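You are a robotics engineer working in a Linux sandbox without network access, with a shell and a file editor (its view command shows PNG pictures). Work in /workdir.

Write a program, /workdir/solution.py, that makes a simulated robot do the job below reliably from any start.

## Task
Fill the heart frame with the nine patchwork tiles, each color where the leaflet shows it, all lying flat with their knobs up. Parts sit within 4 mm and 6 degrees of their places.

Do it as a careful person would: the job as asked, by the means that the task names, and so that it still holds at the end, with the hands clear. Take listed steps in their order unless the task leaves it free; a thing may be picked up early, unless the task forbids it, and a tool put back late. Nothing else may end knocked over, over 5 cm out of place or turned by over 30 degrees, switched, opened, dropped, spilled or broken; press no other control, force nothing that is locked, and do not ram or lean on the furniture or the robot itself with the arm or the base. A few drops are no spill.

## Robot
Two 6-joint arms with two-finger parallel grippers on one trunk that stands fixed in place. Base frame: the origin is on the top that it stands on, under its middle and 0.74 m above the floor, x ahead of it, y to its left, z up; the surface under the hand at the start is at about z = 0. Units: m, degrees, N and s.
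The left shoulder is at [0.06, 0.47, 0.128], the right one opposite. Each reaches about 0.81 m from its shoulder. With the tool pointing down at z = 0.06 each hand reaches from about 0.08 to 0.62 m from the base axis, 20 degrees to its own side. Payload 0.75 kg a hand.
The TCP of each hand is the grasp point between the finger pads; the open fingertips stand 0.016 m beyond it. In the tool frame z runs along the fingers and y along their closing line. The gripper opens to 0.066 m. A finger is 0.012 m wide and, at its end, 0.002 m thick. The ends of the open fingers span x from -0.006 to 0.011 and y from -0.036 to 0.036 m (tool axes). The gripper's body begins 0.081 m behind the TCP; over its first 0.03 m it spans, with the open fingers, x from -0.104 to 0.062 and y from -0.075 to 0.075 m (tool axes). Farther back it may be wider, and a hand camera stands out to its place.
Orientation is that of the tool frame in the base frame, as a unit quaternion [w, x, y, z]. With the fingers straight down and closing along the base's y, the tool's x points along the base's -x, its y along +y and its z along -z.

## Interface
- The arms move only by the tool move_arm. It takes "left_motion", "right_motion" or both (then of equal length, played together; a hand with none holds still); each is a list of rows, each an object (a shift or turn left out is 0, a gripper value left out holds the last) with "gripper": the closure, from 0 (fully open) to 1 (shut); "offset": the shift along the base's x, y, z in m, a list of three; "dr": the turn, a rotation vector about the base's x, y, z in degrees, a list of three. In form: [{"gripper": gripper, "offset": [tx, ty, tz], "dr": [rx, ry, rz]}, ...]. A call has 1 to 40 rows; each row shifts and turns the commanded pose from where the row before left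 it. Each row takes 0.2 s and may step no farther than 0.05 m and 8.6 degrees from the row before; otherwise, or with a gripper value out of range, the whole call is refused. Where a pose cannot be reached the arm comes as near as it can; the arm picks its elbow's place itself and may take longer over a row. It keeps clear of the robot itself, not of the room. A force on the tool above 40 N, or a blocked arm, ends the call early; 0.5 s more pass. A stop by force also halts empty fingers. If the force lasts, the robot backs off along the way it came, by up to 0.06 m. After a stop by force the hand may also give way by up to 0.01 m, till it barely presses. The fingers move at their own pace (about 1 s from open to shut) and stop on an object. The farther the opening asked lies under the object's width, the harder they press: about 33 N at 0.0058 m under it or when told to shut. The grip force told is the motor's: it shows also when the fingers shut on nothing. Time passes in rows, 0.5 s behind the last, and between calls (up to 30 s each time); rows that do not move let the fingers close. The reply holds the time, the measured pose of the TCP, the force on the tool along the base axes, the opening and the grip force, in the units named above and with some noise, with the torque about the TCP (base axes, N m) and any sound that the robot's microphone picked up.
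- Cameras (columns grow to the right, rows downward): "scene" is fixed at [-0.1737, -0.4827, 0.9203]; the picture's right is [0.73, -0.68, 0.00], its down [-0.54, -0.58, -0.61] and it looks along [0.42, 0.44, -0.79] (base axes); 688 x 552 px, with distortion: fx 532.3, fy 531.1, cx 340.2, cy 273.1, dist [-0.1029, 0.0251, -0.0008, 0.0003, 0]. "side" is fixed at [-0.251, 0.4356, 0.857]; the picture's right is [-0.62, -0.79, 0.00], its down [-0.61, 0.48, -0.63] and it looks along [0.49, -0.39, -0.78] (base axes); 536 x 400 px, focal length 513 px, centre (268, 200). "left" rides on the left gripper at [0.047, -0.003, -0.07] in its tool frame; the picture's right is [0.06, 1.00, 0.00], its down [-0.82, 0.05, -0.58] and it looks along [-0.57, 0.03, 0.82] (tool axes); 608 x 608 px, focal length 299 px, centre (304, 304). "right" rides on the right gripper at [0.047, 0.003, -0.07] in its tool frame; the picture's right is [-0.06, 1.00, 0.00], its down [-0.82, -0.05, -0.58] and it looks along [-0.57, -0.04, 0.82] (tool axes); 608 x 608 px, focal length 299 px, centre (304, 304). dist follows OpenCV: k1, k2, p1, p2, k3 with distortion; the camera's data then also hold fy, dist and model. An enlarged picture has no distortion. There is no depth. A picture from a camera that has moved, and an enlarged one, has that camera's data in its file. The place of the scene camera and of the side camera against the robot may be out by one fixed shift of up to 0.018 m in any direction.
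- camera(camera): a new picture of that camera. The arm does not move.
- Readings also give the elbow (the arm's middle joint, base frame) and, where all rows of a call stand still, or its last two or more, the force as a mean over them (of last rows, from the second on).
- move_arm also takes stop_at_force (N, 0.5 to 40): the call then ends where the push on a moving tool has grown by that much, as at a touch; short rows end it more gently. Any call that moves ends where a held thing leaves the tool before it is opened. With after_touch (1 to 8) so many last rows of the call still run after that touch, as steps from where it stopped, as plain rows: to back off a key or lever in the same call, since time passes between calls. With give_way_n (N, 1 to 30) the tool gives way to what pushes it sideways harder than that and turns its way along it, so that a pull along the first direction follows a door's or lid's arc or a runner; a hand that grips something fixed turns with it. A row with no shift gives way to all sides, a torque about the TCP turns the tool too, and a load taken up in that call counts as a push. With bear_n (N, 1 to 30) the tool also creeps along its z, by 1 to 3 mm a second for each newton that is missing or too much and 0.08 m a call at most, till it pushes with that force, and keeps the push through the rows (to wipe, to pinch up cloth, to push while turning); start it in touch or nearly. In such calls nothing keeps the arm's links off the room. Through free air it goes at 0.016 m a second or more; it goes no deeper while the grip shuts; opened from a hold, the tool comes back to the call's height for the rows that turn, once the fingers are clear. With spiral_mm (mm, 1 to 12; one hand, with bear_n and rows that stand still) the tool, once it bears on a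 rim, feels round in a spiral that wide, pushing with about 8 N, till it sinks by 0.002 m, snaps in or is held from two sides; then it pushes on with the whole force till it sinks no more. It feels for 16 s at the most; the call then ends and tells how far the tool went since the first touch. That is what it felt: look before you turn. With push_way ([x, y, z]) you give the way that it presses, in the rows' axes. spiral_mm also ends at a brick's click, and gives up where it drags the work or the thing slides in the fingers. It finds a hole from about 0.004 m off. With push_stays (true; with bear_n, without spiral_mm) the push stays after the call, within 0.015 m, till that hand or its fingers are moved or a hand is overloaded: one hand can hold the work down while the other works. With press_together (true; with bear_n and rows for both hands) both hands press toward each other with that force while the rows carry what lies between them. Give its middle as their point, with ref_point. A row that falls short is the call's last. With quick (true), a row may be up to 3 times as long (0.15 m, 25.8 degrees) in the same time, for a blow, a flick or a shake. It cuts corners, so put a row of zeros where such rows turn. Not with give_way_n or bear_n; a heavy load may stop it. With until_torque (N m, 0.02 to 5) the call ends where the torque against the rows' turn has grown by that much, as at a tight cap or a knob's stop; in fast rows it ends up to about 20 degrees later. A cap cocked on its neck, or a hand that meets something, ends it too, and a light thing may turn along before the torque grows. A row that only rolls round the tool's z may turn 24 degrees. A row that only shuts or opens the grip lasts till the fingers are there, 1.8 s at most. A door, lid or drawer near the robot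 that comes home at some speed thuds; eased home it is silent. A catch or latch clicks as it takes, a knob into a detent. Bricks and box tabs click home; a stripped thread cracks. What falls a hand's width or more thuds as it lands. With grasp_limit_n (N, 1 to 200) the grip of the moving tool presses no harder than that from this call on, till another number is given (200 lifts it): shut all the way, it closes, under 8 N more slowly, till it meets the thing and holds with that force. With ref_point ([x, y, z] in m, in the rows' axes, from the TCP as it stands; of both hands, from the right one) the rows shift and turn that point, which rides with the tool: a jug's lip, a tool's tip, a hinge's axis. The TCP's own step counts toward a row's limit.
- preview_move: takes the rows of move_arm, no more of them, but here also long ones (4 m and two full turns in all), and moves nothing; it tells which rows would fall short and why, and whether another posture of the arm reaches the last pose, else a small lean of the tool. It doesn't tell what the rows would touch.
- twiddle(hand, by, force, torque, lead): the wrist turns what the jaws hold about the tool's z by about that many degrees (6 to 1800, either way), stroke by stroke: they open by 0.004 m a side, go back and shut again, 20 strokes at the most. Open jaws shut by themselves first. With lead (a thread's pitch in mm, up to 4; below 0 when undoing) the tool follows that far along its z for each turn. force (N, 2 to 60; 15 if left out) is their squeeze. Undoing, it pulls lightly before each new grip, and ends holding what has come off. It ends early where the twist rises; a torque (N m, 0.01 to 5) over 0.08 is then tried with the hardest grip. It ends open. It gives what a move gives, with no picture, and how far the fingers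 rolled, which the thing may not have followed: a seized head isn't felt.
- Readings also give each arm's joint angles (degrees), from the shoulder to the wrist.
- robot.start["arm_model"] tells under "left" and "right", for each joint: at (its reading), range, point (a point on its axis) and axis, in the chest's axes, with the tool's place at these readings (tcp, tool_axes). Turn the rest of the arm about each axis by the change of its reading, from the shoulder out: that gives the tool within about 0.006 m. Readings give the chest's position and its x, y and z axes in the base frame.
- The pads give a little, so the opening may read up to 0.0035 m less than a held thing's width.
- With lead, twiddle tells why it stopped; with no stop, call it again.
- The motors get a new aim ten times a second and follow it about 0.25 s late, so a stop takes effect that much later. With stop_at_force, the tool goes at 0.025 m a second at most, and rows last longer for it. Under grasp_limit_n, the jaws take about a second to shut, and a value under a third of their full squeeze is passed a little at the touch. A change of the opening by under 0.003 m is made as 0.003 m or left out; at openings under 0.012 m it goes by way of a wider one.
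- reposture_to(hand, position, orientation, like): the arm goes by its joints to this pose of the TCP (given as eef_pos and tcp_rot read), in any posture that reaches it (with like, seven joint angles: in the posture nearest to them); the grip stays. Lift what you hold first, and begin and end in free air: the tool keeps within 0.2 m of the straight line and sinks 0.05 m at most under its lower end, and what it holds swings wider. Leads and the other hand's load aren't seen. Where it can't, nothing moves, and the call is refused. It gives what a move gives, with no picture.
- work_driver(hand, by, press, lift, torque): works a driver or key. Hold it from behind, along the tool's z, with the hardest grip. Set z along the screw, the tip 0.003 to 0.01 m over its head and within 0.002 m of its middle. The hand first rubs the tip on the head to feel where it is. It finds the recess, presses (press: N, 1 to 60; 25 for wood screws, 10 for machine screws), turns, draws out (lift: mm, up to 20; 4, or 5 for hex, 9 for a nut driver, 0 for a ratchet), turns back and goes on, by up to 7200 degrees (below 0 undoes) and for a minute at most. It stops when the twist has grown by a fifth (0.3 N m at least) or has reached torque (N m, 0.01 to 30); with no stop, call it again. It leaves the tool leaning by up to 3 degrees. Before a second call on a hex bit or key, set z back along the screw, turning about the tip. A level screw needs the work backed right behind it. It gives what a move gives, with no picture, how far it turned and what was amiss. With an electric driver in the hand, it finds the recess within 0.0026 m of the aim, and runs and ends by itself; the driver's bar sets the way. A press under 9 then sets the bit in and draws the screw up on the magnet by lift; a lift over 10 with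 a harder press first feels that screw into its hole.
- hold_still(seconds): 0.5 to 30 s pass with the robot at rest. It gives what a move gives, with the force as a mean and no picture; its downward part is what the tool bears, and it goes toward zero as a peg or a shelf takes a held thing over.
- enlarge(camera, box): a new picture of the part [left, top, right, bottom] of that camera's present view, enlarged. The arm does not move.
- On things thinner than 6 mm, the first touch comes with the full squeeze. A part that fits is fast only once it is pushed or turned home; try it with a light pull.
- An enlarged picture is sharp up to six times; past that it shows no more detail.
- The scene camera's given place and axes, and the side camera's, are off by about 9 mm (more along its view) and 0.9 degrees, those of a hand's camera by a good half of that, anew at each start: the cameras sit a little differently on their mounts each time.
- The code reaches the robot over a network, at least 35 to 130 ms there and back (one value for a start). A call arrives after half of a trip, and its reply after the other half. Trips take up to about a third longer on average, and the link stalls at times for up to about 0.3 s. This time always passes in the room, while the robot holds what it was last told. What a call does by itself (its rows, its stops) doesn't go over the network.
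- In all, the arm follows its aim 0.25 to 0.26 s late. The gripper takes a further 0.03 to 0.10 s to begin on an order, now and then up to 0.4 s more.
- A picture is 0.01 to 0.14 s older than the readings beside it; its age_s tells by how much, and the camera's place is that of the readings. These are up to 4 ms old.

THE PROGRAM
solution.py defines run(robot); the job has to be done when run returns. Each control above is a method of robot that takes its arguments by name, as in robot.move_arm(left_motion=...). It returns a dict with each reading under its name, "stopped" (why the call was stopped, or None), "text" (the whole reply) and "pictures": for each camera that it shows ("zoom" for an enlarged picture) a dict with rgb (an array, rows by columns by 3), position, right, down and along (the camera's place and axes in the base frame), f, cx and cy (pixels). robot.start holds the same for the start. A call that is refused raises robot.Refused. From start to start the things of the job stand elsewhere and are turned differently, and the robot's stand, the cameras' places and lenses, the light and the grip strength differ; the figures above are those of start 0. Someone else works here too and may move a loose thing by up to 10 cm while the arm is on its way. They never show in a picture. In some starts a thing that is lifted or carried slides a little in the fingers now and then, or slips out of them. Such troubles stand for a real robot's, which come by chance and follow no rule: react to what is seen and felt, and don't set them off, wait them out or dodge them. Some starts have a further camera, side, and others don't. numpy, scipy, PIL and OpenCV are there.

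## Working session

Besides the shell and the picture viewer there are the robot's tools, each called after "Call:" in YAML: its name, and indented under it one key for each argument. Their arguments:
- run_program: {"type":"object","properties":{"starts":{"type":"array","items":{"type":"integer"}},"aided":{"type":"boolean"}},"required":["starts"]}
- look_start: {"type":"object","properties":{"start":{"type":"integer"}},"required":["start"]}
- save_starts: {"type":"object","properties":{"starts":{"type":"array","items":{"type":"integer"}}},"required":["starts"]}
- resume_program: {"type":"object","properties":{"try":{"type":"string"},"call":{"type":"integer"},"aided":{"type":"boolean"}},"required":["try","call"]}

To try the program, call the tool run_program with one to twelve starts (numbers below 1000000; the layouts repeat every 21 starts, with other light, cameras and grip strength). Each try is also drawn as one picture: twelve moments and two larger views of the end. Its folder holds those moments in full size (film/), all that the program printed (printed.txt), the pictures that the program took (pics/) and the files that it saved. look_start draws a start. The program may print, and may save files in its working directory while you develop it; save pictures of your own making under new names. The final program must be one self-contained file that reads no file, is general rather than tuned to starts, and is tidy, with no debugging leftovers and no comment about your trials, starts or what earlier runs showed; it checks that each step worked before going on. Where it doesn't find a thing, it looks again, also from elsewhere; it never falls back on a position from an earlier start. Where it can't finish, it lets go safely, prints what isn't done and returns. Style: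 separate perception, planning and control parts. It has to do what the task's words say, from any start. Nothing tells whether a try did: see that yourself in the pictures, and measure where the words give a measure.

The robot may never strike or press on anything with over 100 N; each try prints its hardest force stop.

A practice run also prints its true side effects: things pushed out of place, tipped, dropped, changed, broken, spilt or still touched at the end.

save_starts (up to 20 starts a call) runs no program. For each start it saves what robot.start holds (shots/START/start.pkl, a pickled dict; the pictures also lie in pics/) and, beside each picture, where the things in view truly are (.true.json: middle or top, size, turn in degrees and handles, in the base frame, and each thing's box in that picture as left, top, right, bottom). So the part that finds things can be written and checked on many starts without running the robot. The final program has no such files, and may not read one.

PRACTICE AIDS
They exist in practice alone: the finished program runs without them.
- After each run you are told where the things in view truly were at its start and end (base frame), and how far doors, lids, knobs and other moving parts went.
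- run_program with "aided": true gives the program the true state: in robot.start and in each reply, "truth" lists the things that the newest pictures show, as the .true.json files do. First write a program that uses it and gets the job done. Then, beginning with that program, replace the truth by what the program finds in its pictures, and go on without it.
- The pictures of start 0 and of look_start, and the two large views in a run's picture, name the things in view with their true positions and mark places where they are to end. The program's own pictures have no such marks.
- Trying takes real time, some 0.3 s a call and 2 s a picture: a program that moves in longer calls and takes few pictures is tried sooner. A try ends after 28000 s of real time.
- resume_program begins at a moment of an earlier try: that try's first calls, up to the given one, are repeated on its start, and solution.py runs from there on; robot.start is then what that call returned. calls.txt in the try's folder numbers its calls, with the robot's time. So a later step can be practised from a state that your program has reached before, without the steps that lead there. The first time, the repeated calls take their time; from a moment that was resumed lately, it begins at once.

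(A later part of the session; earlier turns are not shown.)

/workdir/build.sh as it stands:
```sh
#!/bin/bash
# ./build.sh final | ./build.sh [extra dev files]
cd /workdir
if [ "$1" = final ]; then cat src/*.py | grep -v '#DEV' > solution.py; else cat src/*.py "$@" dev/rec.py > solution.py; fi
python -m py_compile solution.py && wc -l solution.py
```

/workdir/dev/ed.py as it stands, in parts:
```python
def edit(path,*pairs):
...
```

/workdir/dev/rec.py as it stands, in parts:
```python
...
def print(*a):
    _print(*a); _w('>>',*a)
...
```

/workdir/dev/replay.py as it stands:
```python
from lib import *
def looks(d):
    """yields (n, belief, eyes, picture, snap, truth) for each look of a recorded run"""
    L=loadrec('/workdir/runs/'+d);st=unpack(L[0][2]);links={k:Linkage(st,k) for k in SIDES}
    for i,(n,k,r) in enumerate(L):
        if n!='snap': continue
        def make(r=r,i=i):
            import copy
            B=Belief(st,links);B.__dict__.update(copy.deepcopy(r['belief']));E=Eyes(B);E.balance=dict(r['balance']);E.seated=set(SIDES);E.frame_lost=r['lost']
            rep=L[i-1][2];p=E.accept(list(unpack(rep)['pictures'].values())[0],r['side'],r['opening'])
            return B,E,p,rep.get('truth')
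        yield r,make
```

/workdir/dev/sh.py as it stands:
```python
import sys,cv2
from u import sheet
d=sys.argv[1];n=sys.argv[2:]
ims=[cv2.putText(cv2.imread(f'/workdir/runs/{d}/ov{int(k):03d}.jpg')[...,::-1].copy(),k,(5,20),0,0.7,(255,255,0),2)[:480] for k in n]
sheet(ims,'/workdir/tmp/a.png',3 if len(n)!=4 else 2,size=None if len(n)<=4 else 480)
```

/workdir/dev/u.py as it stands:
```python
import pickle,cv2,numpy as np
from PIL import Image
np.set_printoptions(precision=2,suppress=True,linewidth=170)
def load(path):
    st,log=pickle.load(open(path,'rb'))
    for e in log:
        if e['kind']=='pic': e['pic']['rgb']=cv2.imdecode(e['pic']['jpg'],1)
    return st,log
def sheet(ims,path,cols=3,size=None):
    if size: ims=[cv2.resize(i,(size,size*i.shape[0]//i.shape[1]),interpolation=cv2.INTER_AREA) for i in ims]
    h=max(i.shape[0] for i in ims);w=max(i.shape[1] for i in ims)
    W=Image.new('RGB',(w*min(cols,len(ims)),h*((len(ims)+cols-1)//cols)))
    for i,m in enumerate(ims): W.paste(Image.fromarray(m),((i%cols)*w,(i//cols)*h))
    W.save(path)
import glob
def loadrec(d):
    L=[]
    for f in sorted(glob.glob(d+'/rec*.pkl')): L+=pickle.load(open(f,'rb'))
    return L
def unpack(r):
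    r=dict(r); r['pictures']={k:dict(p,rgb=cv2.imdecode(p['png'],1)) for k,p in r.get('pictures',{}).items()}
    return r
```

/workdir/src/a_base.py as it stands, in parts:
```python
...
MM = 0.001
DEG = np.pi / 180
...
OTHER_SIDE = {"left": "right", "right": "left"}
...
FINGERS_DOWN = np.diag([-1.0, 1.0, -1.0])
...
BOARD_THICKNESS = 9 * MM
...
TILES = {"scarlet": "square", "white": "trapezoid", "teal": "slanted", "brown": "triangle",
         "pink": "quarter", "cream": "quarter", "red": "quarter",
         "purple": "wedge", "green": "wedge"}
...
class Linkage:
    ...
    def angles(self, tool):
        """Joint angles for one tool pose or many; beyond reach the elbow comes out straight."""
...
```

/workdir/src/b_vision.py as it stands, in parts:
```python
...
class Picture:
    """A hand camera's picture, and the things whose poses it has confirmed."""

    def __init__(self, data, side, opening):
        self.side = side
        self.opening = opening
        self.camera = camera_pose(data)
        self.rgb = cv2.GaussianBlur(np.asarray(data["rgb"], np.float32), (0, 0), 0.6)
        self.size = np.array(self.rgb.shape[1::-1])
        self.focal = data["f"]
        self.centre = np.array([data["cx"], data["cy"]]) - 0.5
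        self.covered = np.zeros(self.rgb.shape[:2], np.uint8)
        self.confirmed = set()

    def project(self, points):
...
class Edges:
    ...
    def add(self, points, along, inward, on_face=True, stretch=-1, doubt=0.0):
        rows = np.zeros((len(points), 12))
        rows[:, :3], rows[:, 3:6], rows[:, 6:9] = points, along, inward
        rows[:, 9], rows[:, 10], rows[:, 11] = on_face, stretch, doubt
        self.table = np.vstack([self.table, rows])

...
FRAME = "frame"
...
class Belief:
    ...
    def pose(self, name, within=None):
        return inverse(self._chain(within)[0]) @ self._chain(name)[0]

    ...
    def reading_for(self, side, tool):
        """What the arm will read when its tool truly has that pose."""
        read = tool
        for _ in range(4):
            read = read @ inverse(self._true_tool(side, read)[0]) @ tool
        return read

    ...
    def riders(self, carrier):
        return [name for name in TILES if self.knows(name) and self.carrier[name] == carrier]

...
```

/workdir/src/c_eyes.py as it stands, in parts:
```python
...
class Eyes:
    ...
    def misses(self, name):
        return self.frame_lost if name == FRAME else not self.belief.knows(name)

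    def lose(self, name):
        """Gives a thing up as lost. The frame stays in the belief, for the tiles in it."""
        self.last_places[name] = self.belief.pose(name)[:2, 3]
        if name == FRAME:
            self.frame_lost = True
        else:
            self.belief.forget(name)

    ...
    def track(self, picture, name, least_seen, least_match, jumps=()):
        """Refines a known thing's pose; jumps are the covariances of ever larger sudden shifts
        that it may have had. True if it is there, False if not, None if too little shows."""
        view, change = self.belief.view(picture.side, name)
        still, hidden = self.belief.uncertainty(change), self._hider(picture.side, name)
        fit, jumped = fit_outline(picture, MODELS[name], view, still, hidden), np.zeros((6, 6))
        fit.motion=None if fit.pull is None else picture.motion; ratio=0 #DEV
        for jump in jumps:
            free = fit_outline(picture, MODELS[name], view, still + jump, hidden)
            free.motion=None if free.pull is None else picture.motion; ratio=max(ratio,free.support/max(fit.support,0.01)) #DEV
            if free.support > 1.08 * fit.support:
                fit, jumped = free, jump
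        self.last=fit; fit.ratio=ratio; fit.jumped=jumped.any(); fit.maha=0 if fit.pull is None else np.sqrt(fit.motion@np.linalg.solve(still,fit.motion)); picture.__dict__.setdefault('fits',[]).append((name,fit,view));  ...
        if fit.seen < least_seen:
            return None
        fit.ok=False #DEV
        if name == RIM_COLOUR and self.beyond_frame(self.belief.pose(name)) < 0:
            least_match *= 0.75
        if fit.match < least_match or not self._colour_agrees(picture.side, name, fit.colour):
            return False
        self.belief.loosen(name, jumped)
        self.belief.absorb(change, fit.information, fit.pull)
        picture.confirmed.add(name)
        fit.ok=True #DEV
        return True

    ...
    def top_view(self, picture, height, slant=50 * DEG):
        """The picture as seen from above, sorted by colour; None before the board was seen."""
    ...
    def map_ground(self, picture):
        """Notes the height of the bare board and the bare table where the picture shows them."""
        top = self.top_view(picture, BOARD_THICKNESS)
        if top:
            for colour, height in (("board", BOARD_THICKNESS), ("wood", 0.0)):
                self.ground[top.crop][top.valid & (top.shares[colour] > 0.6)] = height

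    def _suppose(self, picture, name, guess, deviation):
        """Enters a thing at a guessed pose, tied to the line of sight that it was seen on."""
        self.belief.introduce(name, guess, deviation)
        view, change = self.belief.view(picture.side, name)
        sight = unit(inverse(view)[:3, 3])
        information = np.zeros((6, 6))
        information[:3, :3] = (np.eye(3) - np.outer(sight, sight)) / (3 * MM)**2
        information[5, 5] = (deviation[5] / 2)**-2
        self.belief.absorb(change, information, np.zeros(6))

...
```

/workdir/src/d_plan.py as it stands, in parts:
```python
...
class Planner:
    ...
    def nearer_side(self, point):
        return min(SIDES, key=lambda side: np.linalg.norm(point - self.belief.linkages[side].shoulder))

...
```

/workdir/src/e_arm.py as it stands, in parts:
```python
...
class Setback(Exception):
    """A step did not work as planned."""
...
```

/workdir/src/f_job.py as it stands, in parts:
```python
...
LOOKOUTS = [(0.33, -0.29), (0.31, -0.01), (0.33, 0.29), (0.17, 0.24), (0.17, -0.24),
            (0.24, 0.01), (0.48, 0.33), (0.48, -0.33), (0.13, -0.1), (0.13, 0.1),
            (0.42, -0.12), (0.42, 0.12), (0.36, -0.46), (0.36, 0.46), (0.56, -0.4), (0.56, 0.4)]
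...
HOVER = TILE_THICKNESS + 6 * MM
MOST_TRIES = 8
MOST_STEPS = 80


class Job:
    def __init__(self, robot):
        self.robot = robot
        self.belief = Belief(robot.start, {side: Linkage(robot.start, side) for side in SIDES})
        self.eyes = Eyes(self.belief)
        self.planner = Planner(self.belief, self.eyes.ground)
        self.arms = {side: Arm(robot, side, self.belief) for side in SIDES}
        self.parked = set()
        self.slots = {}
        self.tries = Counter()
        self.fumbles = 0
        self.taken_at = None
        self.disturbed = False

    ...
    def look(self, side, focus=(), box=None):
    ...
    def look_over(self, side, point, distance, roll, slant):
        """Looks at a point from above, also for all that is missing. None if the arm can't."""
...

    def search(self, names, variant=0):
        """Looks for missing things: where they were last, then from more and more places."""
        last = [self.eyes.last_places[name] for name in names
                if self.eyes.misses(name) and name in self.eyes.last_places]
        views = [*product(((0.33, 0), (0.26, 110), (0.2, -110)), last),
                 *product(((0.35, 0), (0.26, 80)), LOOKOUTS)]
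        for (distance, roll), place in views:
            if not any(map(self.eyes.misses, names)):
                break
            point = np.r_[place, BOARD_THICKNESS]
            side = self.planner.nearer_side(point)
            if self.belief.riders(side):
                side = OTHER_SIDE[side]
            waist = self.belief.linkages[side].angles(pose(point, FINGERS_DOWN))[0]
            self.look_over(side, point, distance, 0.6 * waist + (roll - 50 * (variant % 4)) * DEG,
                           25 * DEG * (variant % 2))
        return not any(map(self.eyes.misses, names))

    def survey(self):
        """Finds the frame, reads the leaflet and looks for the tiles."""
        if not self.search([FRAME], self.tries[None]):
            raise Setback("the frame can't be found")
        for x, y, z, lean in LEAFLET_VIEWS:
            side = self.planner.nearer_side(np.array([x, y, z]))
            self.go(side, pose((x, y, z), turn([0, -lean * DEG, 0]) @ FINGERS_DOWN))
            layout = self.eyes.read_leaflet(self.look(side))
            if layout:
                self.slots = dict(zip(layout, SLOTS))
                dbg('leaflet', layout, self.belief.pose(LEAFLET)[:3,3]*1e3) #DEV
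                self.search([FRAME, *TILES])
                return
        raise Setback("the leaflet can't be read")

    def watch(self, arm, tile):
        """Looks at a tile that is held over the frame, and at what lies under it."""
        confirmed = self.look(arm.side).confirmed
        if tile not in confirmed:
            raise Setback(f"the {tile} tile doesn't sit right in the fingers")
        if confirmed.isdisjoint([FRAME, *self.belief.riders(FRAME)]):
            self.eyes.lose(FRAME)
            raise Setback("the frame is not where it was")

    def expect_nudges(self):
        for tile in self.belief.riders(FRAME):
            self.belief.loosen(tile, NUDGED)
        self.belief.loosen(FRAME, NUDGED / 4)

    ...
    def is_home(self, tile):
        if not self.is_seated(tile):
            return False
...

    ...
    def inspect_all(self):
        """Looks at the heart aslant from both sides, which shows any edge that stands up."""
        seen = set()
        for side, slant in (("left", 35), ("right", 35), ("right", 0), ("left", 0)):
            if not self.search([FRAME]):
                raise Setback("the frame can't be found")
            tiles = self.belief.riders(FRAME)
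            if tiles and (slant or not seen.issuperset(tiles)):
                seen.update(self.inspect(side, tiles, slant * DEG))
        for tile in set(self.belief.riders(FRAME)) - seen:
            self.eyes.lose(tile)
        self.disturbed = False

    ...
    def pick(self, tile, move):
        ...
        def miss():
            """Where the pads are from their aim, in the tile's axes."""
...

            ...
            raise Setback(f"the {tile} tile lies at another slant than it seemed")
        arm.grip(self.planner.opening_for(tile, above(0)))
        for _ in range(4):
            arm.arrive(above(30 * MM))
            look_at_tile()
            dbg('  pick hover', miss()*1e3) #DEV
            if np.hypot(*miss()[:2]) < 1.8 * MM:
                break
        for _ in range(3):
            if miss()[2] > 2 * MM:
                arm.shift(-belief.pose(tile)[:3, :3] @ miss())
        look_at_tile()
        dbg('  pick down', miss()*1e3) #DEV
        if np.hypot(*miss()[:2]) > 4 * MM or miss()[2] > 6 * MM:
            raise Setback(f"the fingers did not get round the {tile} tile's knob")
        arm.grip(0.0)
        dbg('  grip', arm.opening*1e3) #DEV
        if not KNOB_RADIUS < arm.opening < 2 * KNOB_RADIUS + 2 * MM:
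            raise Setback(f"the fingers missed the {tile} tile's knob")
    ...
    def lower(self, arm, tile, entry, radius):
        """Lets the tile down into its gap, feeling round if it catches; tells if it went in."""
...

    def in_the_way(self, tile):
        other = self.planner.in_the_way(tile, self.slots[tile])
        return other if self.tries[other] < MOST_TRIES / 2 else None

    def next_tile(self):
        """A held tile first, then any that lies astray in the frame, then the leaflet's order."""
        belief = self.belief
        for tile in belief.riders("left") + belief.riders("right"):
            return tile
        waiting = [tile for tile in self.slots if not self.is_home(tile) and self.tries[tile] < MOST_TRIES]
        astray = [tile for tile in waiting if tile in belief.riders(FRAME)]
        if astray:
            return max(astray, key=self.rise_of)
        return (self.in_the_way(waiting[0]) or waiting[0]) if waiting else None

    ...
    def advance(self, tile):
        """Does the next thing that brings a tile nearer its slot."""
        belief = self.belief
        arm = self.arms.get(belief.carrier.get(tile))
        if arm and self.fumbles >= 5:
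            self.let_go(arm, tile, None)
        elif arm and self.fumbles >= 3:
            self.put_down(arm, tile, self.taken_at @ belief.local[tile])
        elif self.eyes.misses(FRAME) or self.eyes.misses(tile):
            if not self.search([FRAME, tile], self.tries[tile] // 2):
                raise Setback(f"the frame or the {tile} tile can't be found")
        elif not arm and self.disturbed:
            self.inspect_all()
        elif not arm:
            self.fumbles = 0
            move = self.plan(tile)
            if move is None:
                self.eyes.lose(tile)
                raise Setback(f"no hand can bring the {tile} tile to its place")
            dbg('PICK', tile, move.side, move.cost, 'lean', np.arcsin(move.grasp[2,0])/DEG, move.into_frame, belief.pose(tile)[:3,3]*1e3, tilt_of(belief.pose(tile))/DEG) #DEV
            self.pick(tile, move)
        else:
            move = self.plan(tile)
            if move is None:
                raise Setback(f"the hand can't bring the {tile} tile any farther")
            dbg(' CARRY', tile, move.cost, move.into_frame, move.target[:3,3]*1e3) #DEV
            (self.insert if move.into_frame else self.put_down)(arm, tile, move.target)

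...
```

```bash
cd /workdir/dev && ls ../runs/013_start7/ov1[2-4]*.jpg | head -20; cat > t_tmp.py <<'E'
from replay import *
for r,make in looks('013_start7'):
    if 121<r['n']<135 or 836<r['n']<853:
        B,E,p,tr=make()
        print(r['n'],[ (t) for t in (tr or []) if 'teal' in str(t).lower() or 'slant' in str(t).lower() or 'parallel' in str(t).lower()])
E
python t_tmp.py | cut -c1-500
```

```text
../runs/013_start7/ov120.jpg
../runs/013_start7/ov1201.jpg
../runs/013_start7/ov1203.jpg
../runs/013_start7/ov1205.jpg
../runs/013_start7/ov1207.jpg
../runs/013_start7/ov1212.jpg
../runs/013_start7/ov1213.jpg
../runs/013_start7/ov1216.jpg
../runs/013_start7/ov1217.jpg
../runs/013_start7/ov1218.jpg
../runs/013_start7/ov1219.jpg
../runs/013_start7/ov1220.jpg
../runs/013_start7/ov1221.jpg
../runs/013_start7/ov1222.jpg
../runs/013_start7/ov1223.jpg
../runs/013_start7/ov1224.jpg
../runs/013_start7/ov1227.jpg
../runs/013_start7/ov1228.jpg
../runs/013_start7/ov1229.jpg
../runs/013_start7/ov1230.jpg
127 [{'name': 'slanted tile', 'centre': [0.215, -0.117, 0.022], 'size': [0.048, 0.143, 0.029], 'yaw': 40.0, 'tilt': 135, 'foot_top_z': [-0.005, 0.05]}]
129 [{'name': 'slanted tile', 'centre': [0.215, -0.117, 0.022], 'size': [0.048, 0.143, 0.029], 'yaw': 40.0, 'tilt': 135, 'foot_top_z': [-0.005, 0.05]}]
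131 [{'name': 'slanted tile', 'centre': [0.215, -0.117, 0.022], 'size': [0.048, 0.143, 0.029], 'yaw': 40.0, 'tilt': 135, 'foot_top_z': [-0.005, 0.05]}]
133 [{'name': 'slanted tile', 'centre': [0.215, -0.117, 0.022], 'size': [0.048, 0.143, 0.029], 'yaw': 40.0, 'tilt': 135, 'foot_top_z': [-0.005, 0.05]}]
837 [{'name': 'slanted tile', 'centre': [0.215, -0.117, 0.022], 'size': [0.048, 0.143, 0.029], 'yaw': 40.0, 'tilt': 135, 'foot_top_z': [-0.005, 0.05]}]
839 [{'name': 'slanted tile', 'centre': [0.215, -0.117, 0.022], 'size': [0.048, 0.143, 0.029], 'yaw': 40.0, 'tilt': 135, 'foot_top_z': [-0.005, 0.05]}]
851 [{'name': 'slanted tile', 'centre': [0.218, -0.133, 0.024], 'size': [0.048, 0.143, 0.029], 'yaw': 51.0, 'tilt': 156, 'foot_top_z': [-0.018, 0.066]}]
```

```bash
cd /workdir/dev && rm -f ../tmp/a.png; python sh.py 013_start7 127 129 851 956
```

```text
[ WARN:0@0.038] global loadsave.cpp:275 findDecoder imread_('/workdir/runs/013_start7/ov956.jpg'): can't open/read file: check file path/integrity
Traceback (most recent call last):
  File "/workdir/dev/sh.py", line 4, in <module>
    ims=[cv2.putText(cv2.imread(f'/workdir/runs/{d}/ov{int(k):03d}.jpg')[...,::-1].copy(),k,(5,20),0,0.7,(255,255,0),2)[:480] for k in n]
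                     ~~~~~~~~~~~~~~~~~~~~~~~~~~~~~~~~~~~~~~~~~~~~~~~~~~~^^^^^^^^^^
TypeError: 'NoneType' object is not subscriptable
```

View /workdir/tmp/a.png

```text
The path /workdir/tmp/a.png does not exist. Please provide a valid path.
```

```bash
cd /workdir/dev && rm -f ../tmp/a.png; grep -A12 '^\[954\] PICK' ../runs/013_start7/log.txt | cut -c1-150; ls ../runs/013_start7/ov9[56]?.jpg; python sh.py 013_start7 127 129 851 964
```

```text
[954] PICK pink left 1.0 lean 8.0 True [162.4 -87.0  23.0] 24.7
[957]     pic fra:24/99/1 pin:100/100/1 whi:33/100/2
[960]     pic pin:70/100/0
[960]   pick hover [ 0.8  2.5 31.0]
[962]     pic pin:72/100/1
[962]   pick hover [ 0.1 -0.7 30.8]
[964]     pic pin:61/100/0
[964]   pick down [ 2.2  5.6 -2.2]
>> Setback: the fingers did not get round the pink tile's knob
[964] PICK pink left 1.4 lean 8.0 True [162.3 -86.9  22.9] 24.9
[966]     pic fra:17/100/1 pin:90/100/0
[969]     pic pin:72/100/0
[969]   pick hover [ 1.1 -0.7 29.5]
../runs/013_start7/ov953.jpg
../runs/013_start7/ov954.jpg
../runs/013_start7/ov957.jpg
../runs/013_start7/ov960.jpg
../runs/013_start7/ov962.jpg
../runs/013_start7/ov964.jpg
../runs/013_start7/ov966.jpg
../runs/013_start7/ov969.jpg
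```

View /workdir/tmp/a.png

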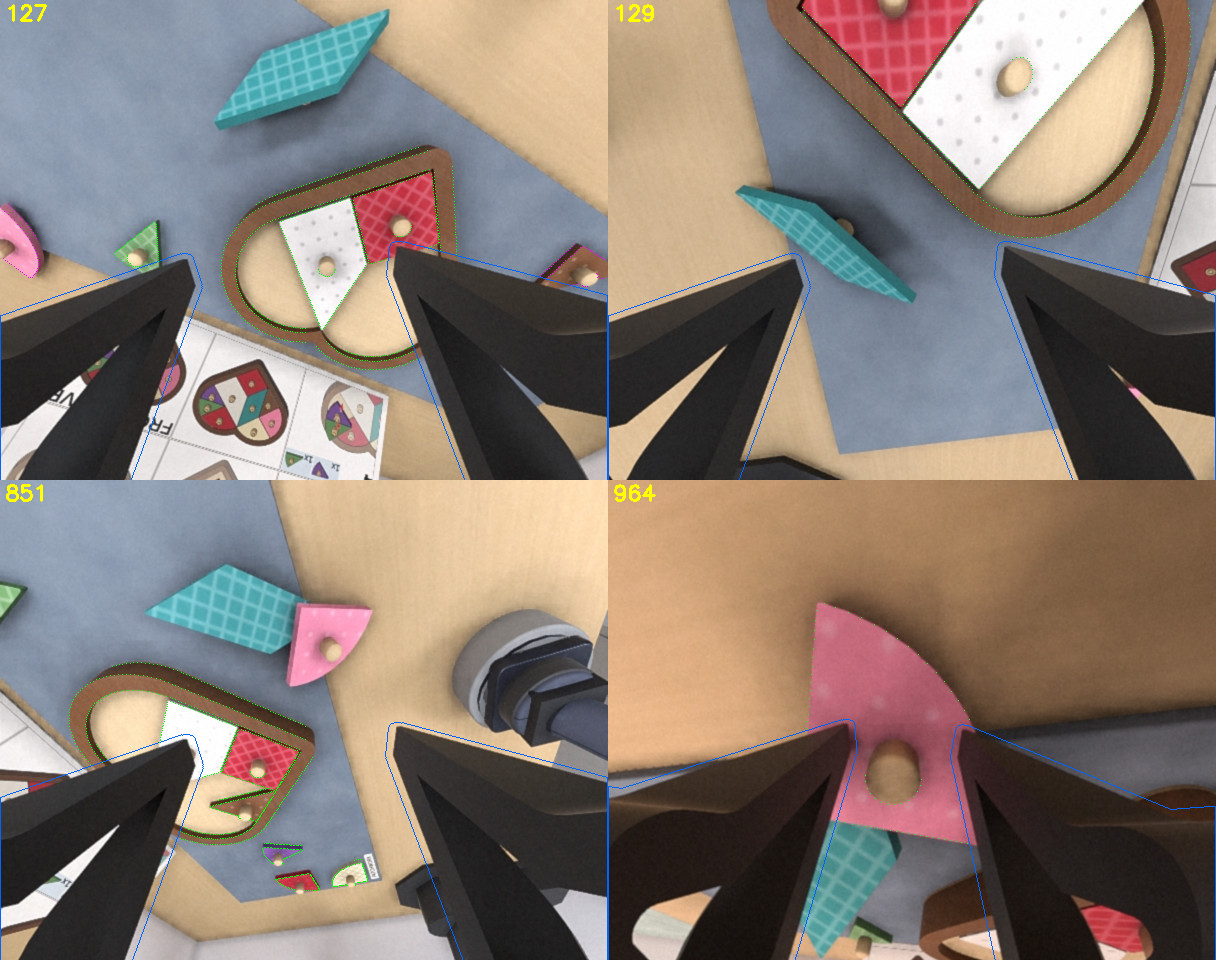

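```bash
cd /workdir; cat dev/ed.py; grep -h 'pick down' runs/01[23]*/log.txt | sed 's/.*pick down//; s/[][]//g' | awk '{h=sqrt($1*$1+$2*$2); printf "%.1f\n",h}' | sort -n | awk '{a[NR]=$1} END{print NR,a[int(NR*.5)],a[int(NR*.8)],a[int(NR*.9)],a[int(NR*.95)],a[NR]}'; grep -h '>>' runs/01[012]*/log.txt | cut -c1-100 | sort | uniq -c | sort -rn | grep -v wall | head -20
```

```text
def edit(path,*pairs):
    path='/workdir/'+path;s=open(path).read()
    for a,b in zip(pairs[::2],pairs[1::2]):
        if isinstance(a,tuple):
            assert s.count(a[0])==1,(path,a[0],s.count(a[0]))
            i=s.index(a[0]);j=s.index(a[1],i+1) if a[1] else len(s);s=s[:i]+b+s[j:]
        else:
            assert s.count(a)==1,(path,a,s.count(a));s=s.replace(a,b)
    open(path,'w').write(s)
113 1.0 1.5 2.0 2.4 6.9
      9 >> Setback: the frame is not where it was
      9 >> Not done: []
      4 >> All nine tiles are in place.
      2 >> Setback: the scarlet tile is not where it was
      2 >> Setback: the cream tile doesn't sit right in the fingers
      2 >> Setback: a move fell short
      1 >> Setback: the white tile is not where it was
      1 >> Setback: the teal tile is not where it was
      1 >> Setback: the purple tile is not where it was
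      1 >> Setback: the green tile lies at another slant than it seemed
      1 >> Setback: stopped in row 5 (right hand): the held thing left the tool; the commanded pose is now t
      1 >> STOPPED 93 stopped in row 1 (right hand): the force on the tool passed its limit at 40 N (the rea
      1 >> STOPPED 9 stopped in row 9 (left hand): the arm was blocked; the commanded pose is now the measur
      1 >> STOPPED 87 stopped in row 5 (right hand): the held thing left the tool; the commanded pose is now
      1 >> Not done: ['cream', 'red', 'purple', 'green']
      1 >> CRASH ValueError('cannot reshape array of size 0 into shape (0,newaxis,2)') [('run', 1709), ('run
      1 >> CRASH Setback('stopped in row 9 (left hand): the arm was blocked; the commanded pose is now the m
```

```bash
cd /workdir && grep -B14 -A8 'frame is not where' runs/013_start9/log.txt | cut -c1-170
```

```text
[153]   grip 14.5
[155]     pic tea:66/100/3 fra:14/100/1 pur:68/97/0 sca:53/100/1 whi:50/100/0
[155]   in hand [-0.8  0.6 -0.0  2.4  4.3  3.9]
[155]  CARRY teal 0.0 True [-0.0 35.0 -0.5]
[157]     pic tea:66/100/1 fra:42/98/3 sca:36/100/2
[159]     pic tea:66/100/1 fra:29/100/1
[159]   hover [-0.7 -0.2 24.7 -0.2  0.6 -0.1] room 1.7 of 2.0 [ 0.9 -1.8  1.1]
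[161]     pic tea:66/100/1j1.03 fra:19/98/1
[161]   hover [-0.3  0.4 15.5  0.4 -0.1 -0.4] room 1.9 of 2.0 [ 0.9 -1.5  1.2]
[163]     pic tea:66/100/0 fra:6/100/1
[163]   in? [ 0.3  0.3  1.1  0.4 -0.3 -0.4] rise 1.7 [ 0.5 -1.3  2.3]
[165]     pic tea:65/100/14J1.86 fra:6/100/0
[165]   settle [0.1 1.7 0.8] -1.0 rise 1.2 [-0.2  0.3  4.6]
[167]     pic tea:65/100/22J4.18
>> Setback: the frame is not where it was
[171]     pic bro:91/96/1 cre:93/100/1 red:95/98/1 pur:89/98/1
[171] found frame [347.9  37.7  37.3]
[171]  CARRY teal 0.0 True [-0.0 35.0 -0.5]
[173] INJECT travel teal [344.3 205.0  96.8] beyond 59.7
>> Setback: drop
[179]     pic fra:37/100/2 bro:100/100/1 red:100/100/1 pur:100/92/1
[179] found teal [341.8 203.2  22.1] 7.6
[181]     pic fra:100/99/2 tea:71/100/1 red:82/100/1 pur:69/100/1 sca:100/100/2 whi:100/100/2
```

```bash
cd /workdir/dev && cat > e1.py <<'E'
from ed import edit
edit('src/b_vision.py',
'''    """A hand camera's picture, and the things whose poses it has confirmed."""''',
'''    """A hand camera's picture, and the things whose poses it has confirmed or put in doubt."""''',
'''        self.confirmed = set()
''','''        self.confirmed, self.doubted = set(), set()
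''')
edit('src/c_eyes.py',
'''fit.colour):
            return False
''','''fit.colour):
            picture.doubted.add(name)
            return False
''',
('''        """Notes the height of the bare board''','''    def _suppose'''),
'''        """Notes the height of the bare board and the bare table where the picture shows them;
        where it shows the colour of a missing tile, the ground is no longer bare."""
        top = self.top_view(picture, BOARD_THICKNESS)
        heights = {"board": BOARD_THICKNESS, "wood": 0.0, **dict.fromkeys(filter(self.misses, TILES), np.nan)}
        for colour, height in heights.items() if top else ():
            self.ground[top.crop][top.valid & (top.shares[colour] > 0.6)] = height

''')
edit('src/f_job.py',
'''MOST_TRIES = 8
''','''MOST_TRIES = 8
MOST_SEARCHES = 3
''',
'''        self.tries = Counter()
''','''        self.tries = Counter()
        self.vain_searches = Counter()
''',
('''    def search(self, names, variant=0):''','''    def survey'''),
'''    def search(self, names):
        """Looks for missing things: where they were last, then from more and more places.
        After a search in vain, the next one looks from other angles. Tells if all were found."""
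        variant = max(self.vain_searches[name] for name in names)
        last = [self.eyes.last_places[name] for name in names
                if self.eyes.misses(name) and name in self.eyes.last_places]
        views = [*product(((0.33, 0), (0.26, 110), (0.2, -110)), last),
                 *product(((0.35, 0), (0.26, 80)), LOOKOUTS)]
        for (distance, roll), place in views:
            if not any(map(self.eyes.misses, names)):
                break
            point = np.r_[place, BOARD_THICKNESS]
            side = self.planner.nearer_side(point)
            if self.belief.riders(side):
                side = OTHER_SIDE[side]
            waist = self.belief.linkages[side].angles(pose(point, FINGERS_DOWN))[0]
            self.look_over(side, point, distance, 0.6 * waist + (roll - 50 * (variant % 4)) * DEG,
                           25 * DEG * (variant % 2))
        missing = list(filter(self.eyes.misses, names))
        self.vain_searches.update(missing)
        return not missing

''',
'''self.search([FRAME], self.tries[None])''','''self.search([FRAME])''',
('''        confirmed = self.look(arm.side).confirmed
''','''    def expect_nudges'''),
'''        picture = self.look(arm.side)
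        if tile not in picture.confirmed:
            raise Setback(f"the {tile} tile doesn't sit right in the fingers")
        if FRAME in picture.doubted and picture.confirmed.isdisjoint([FRAME, *self.belief.riders(FRAME)]):
            self.eyes.lose(FRAME)
            raise Setback("the frame is not where it was")

''',
'''        for _ in range(3):
            if miss()[2] > 2 * MM:
''','''        for _ in range(4):
            if miss()[2] > 2 * MM or np.hypot(*miss()[:2]) > 3 * MM:
''',
'''        waiting = [tile for tile in self.slots if not self.is_home(tile) and self.tries[tile] < MOST_TRIES]
''','''        waiting = [tile for tile in self.slots if not self.is_home(tile) and not self.is_hopeless(tile)]
''',
'''    def in_the_way(self, tile):
        other''','''    def is_hopeless(self, tile):
        return self.tries[tile] >= MOST_TRIES or any(
            self.eyes.misses(name) and self.vain_searches[name] >= MOST_SEARCHES for name in (FRAME, tile))

    def in_the_way(self, tile):
        other''',
'''self.search([FRAME, tile], self.tries[tile] // 2)''','''self.search([FRAME, tile])''')
E
python e1.py && cd .. && ./build.sh
```

```text
1964 solution.py
```

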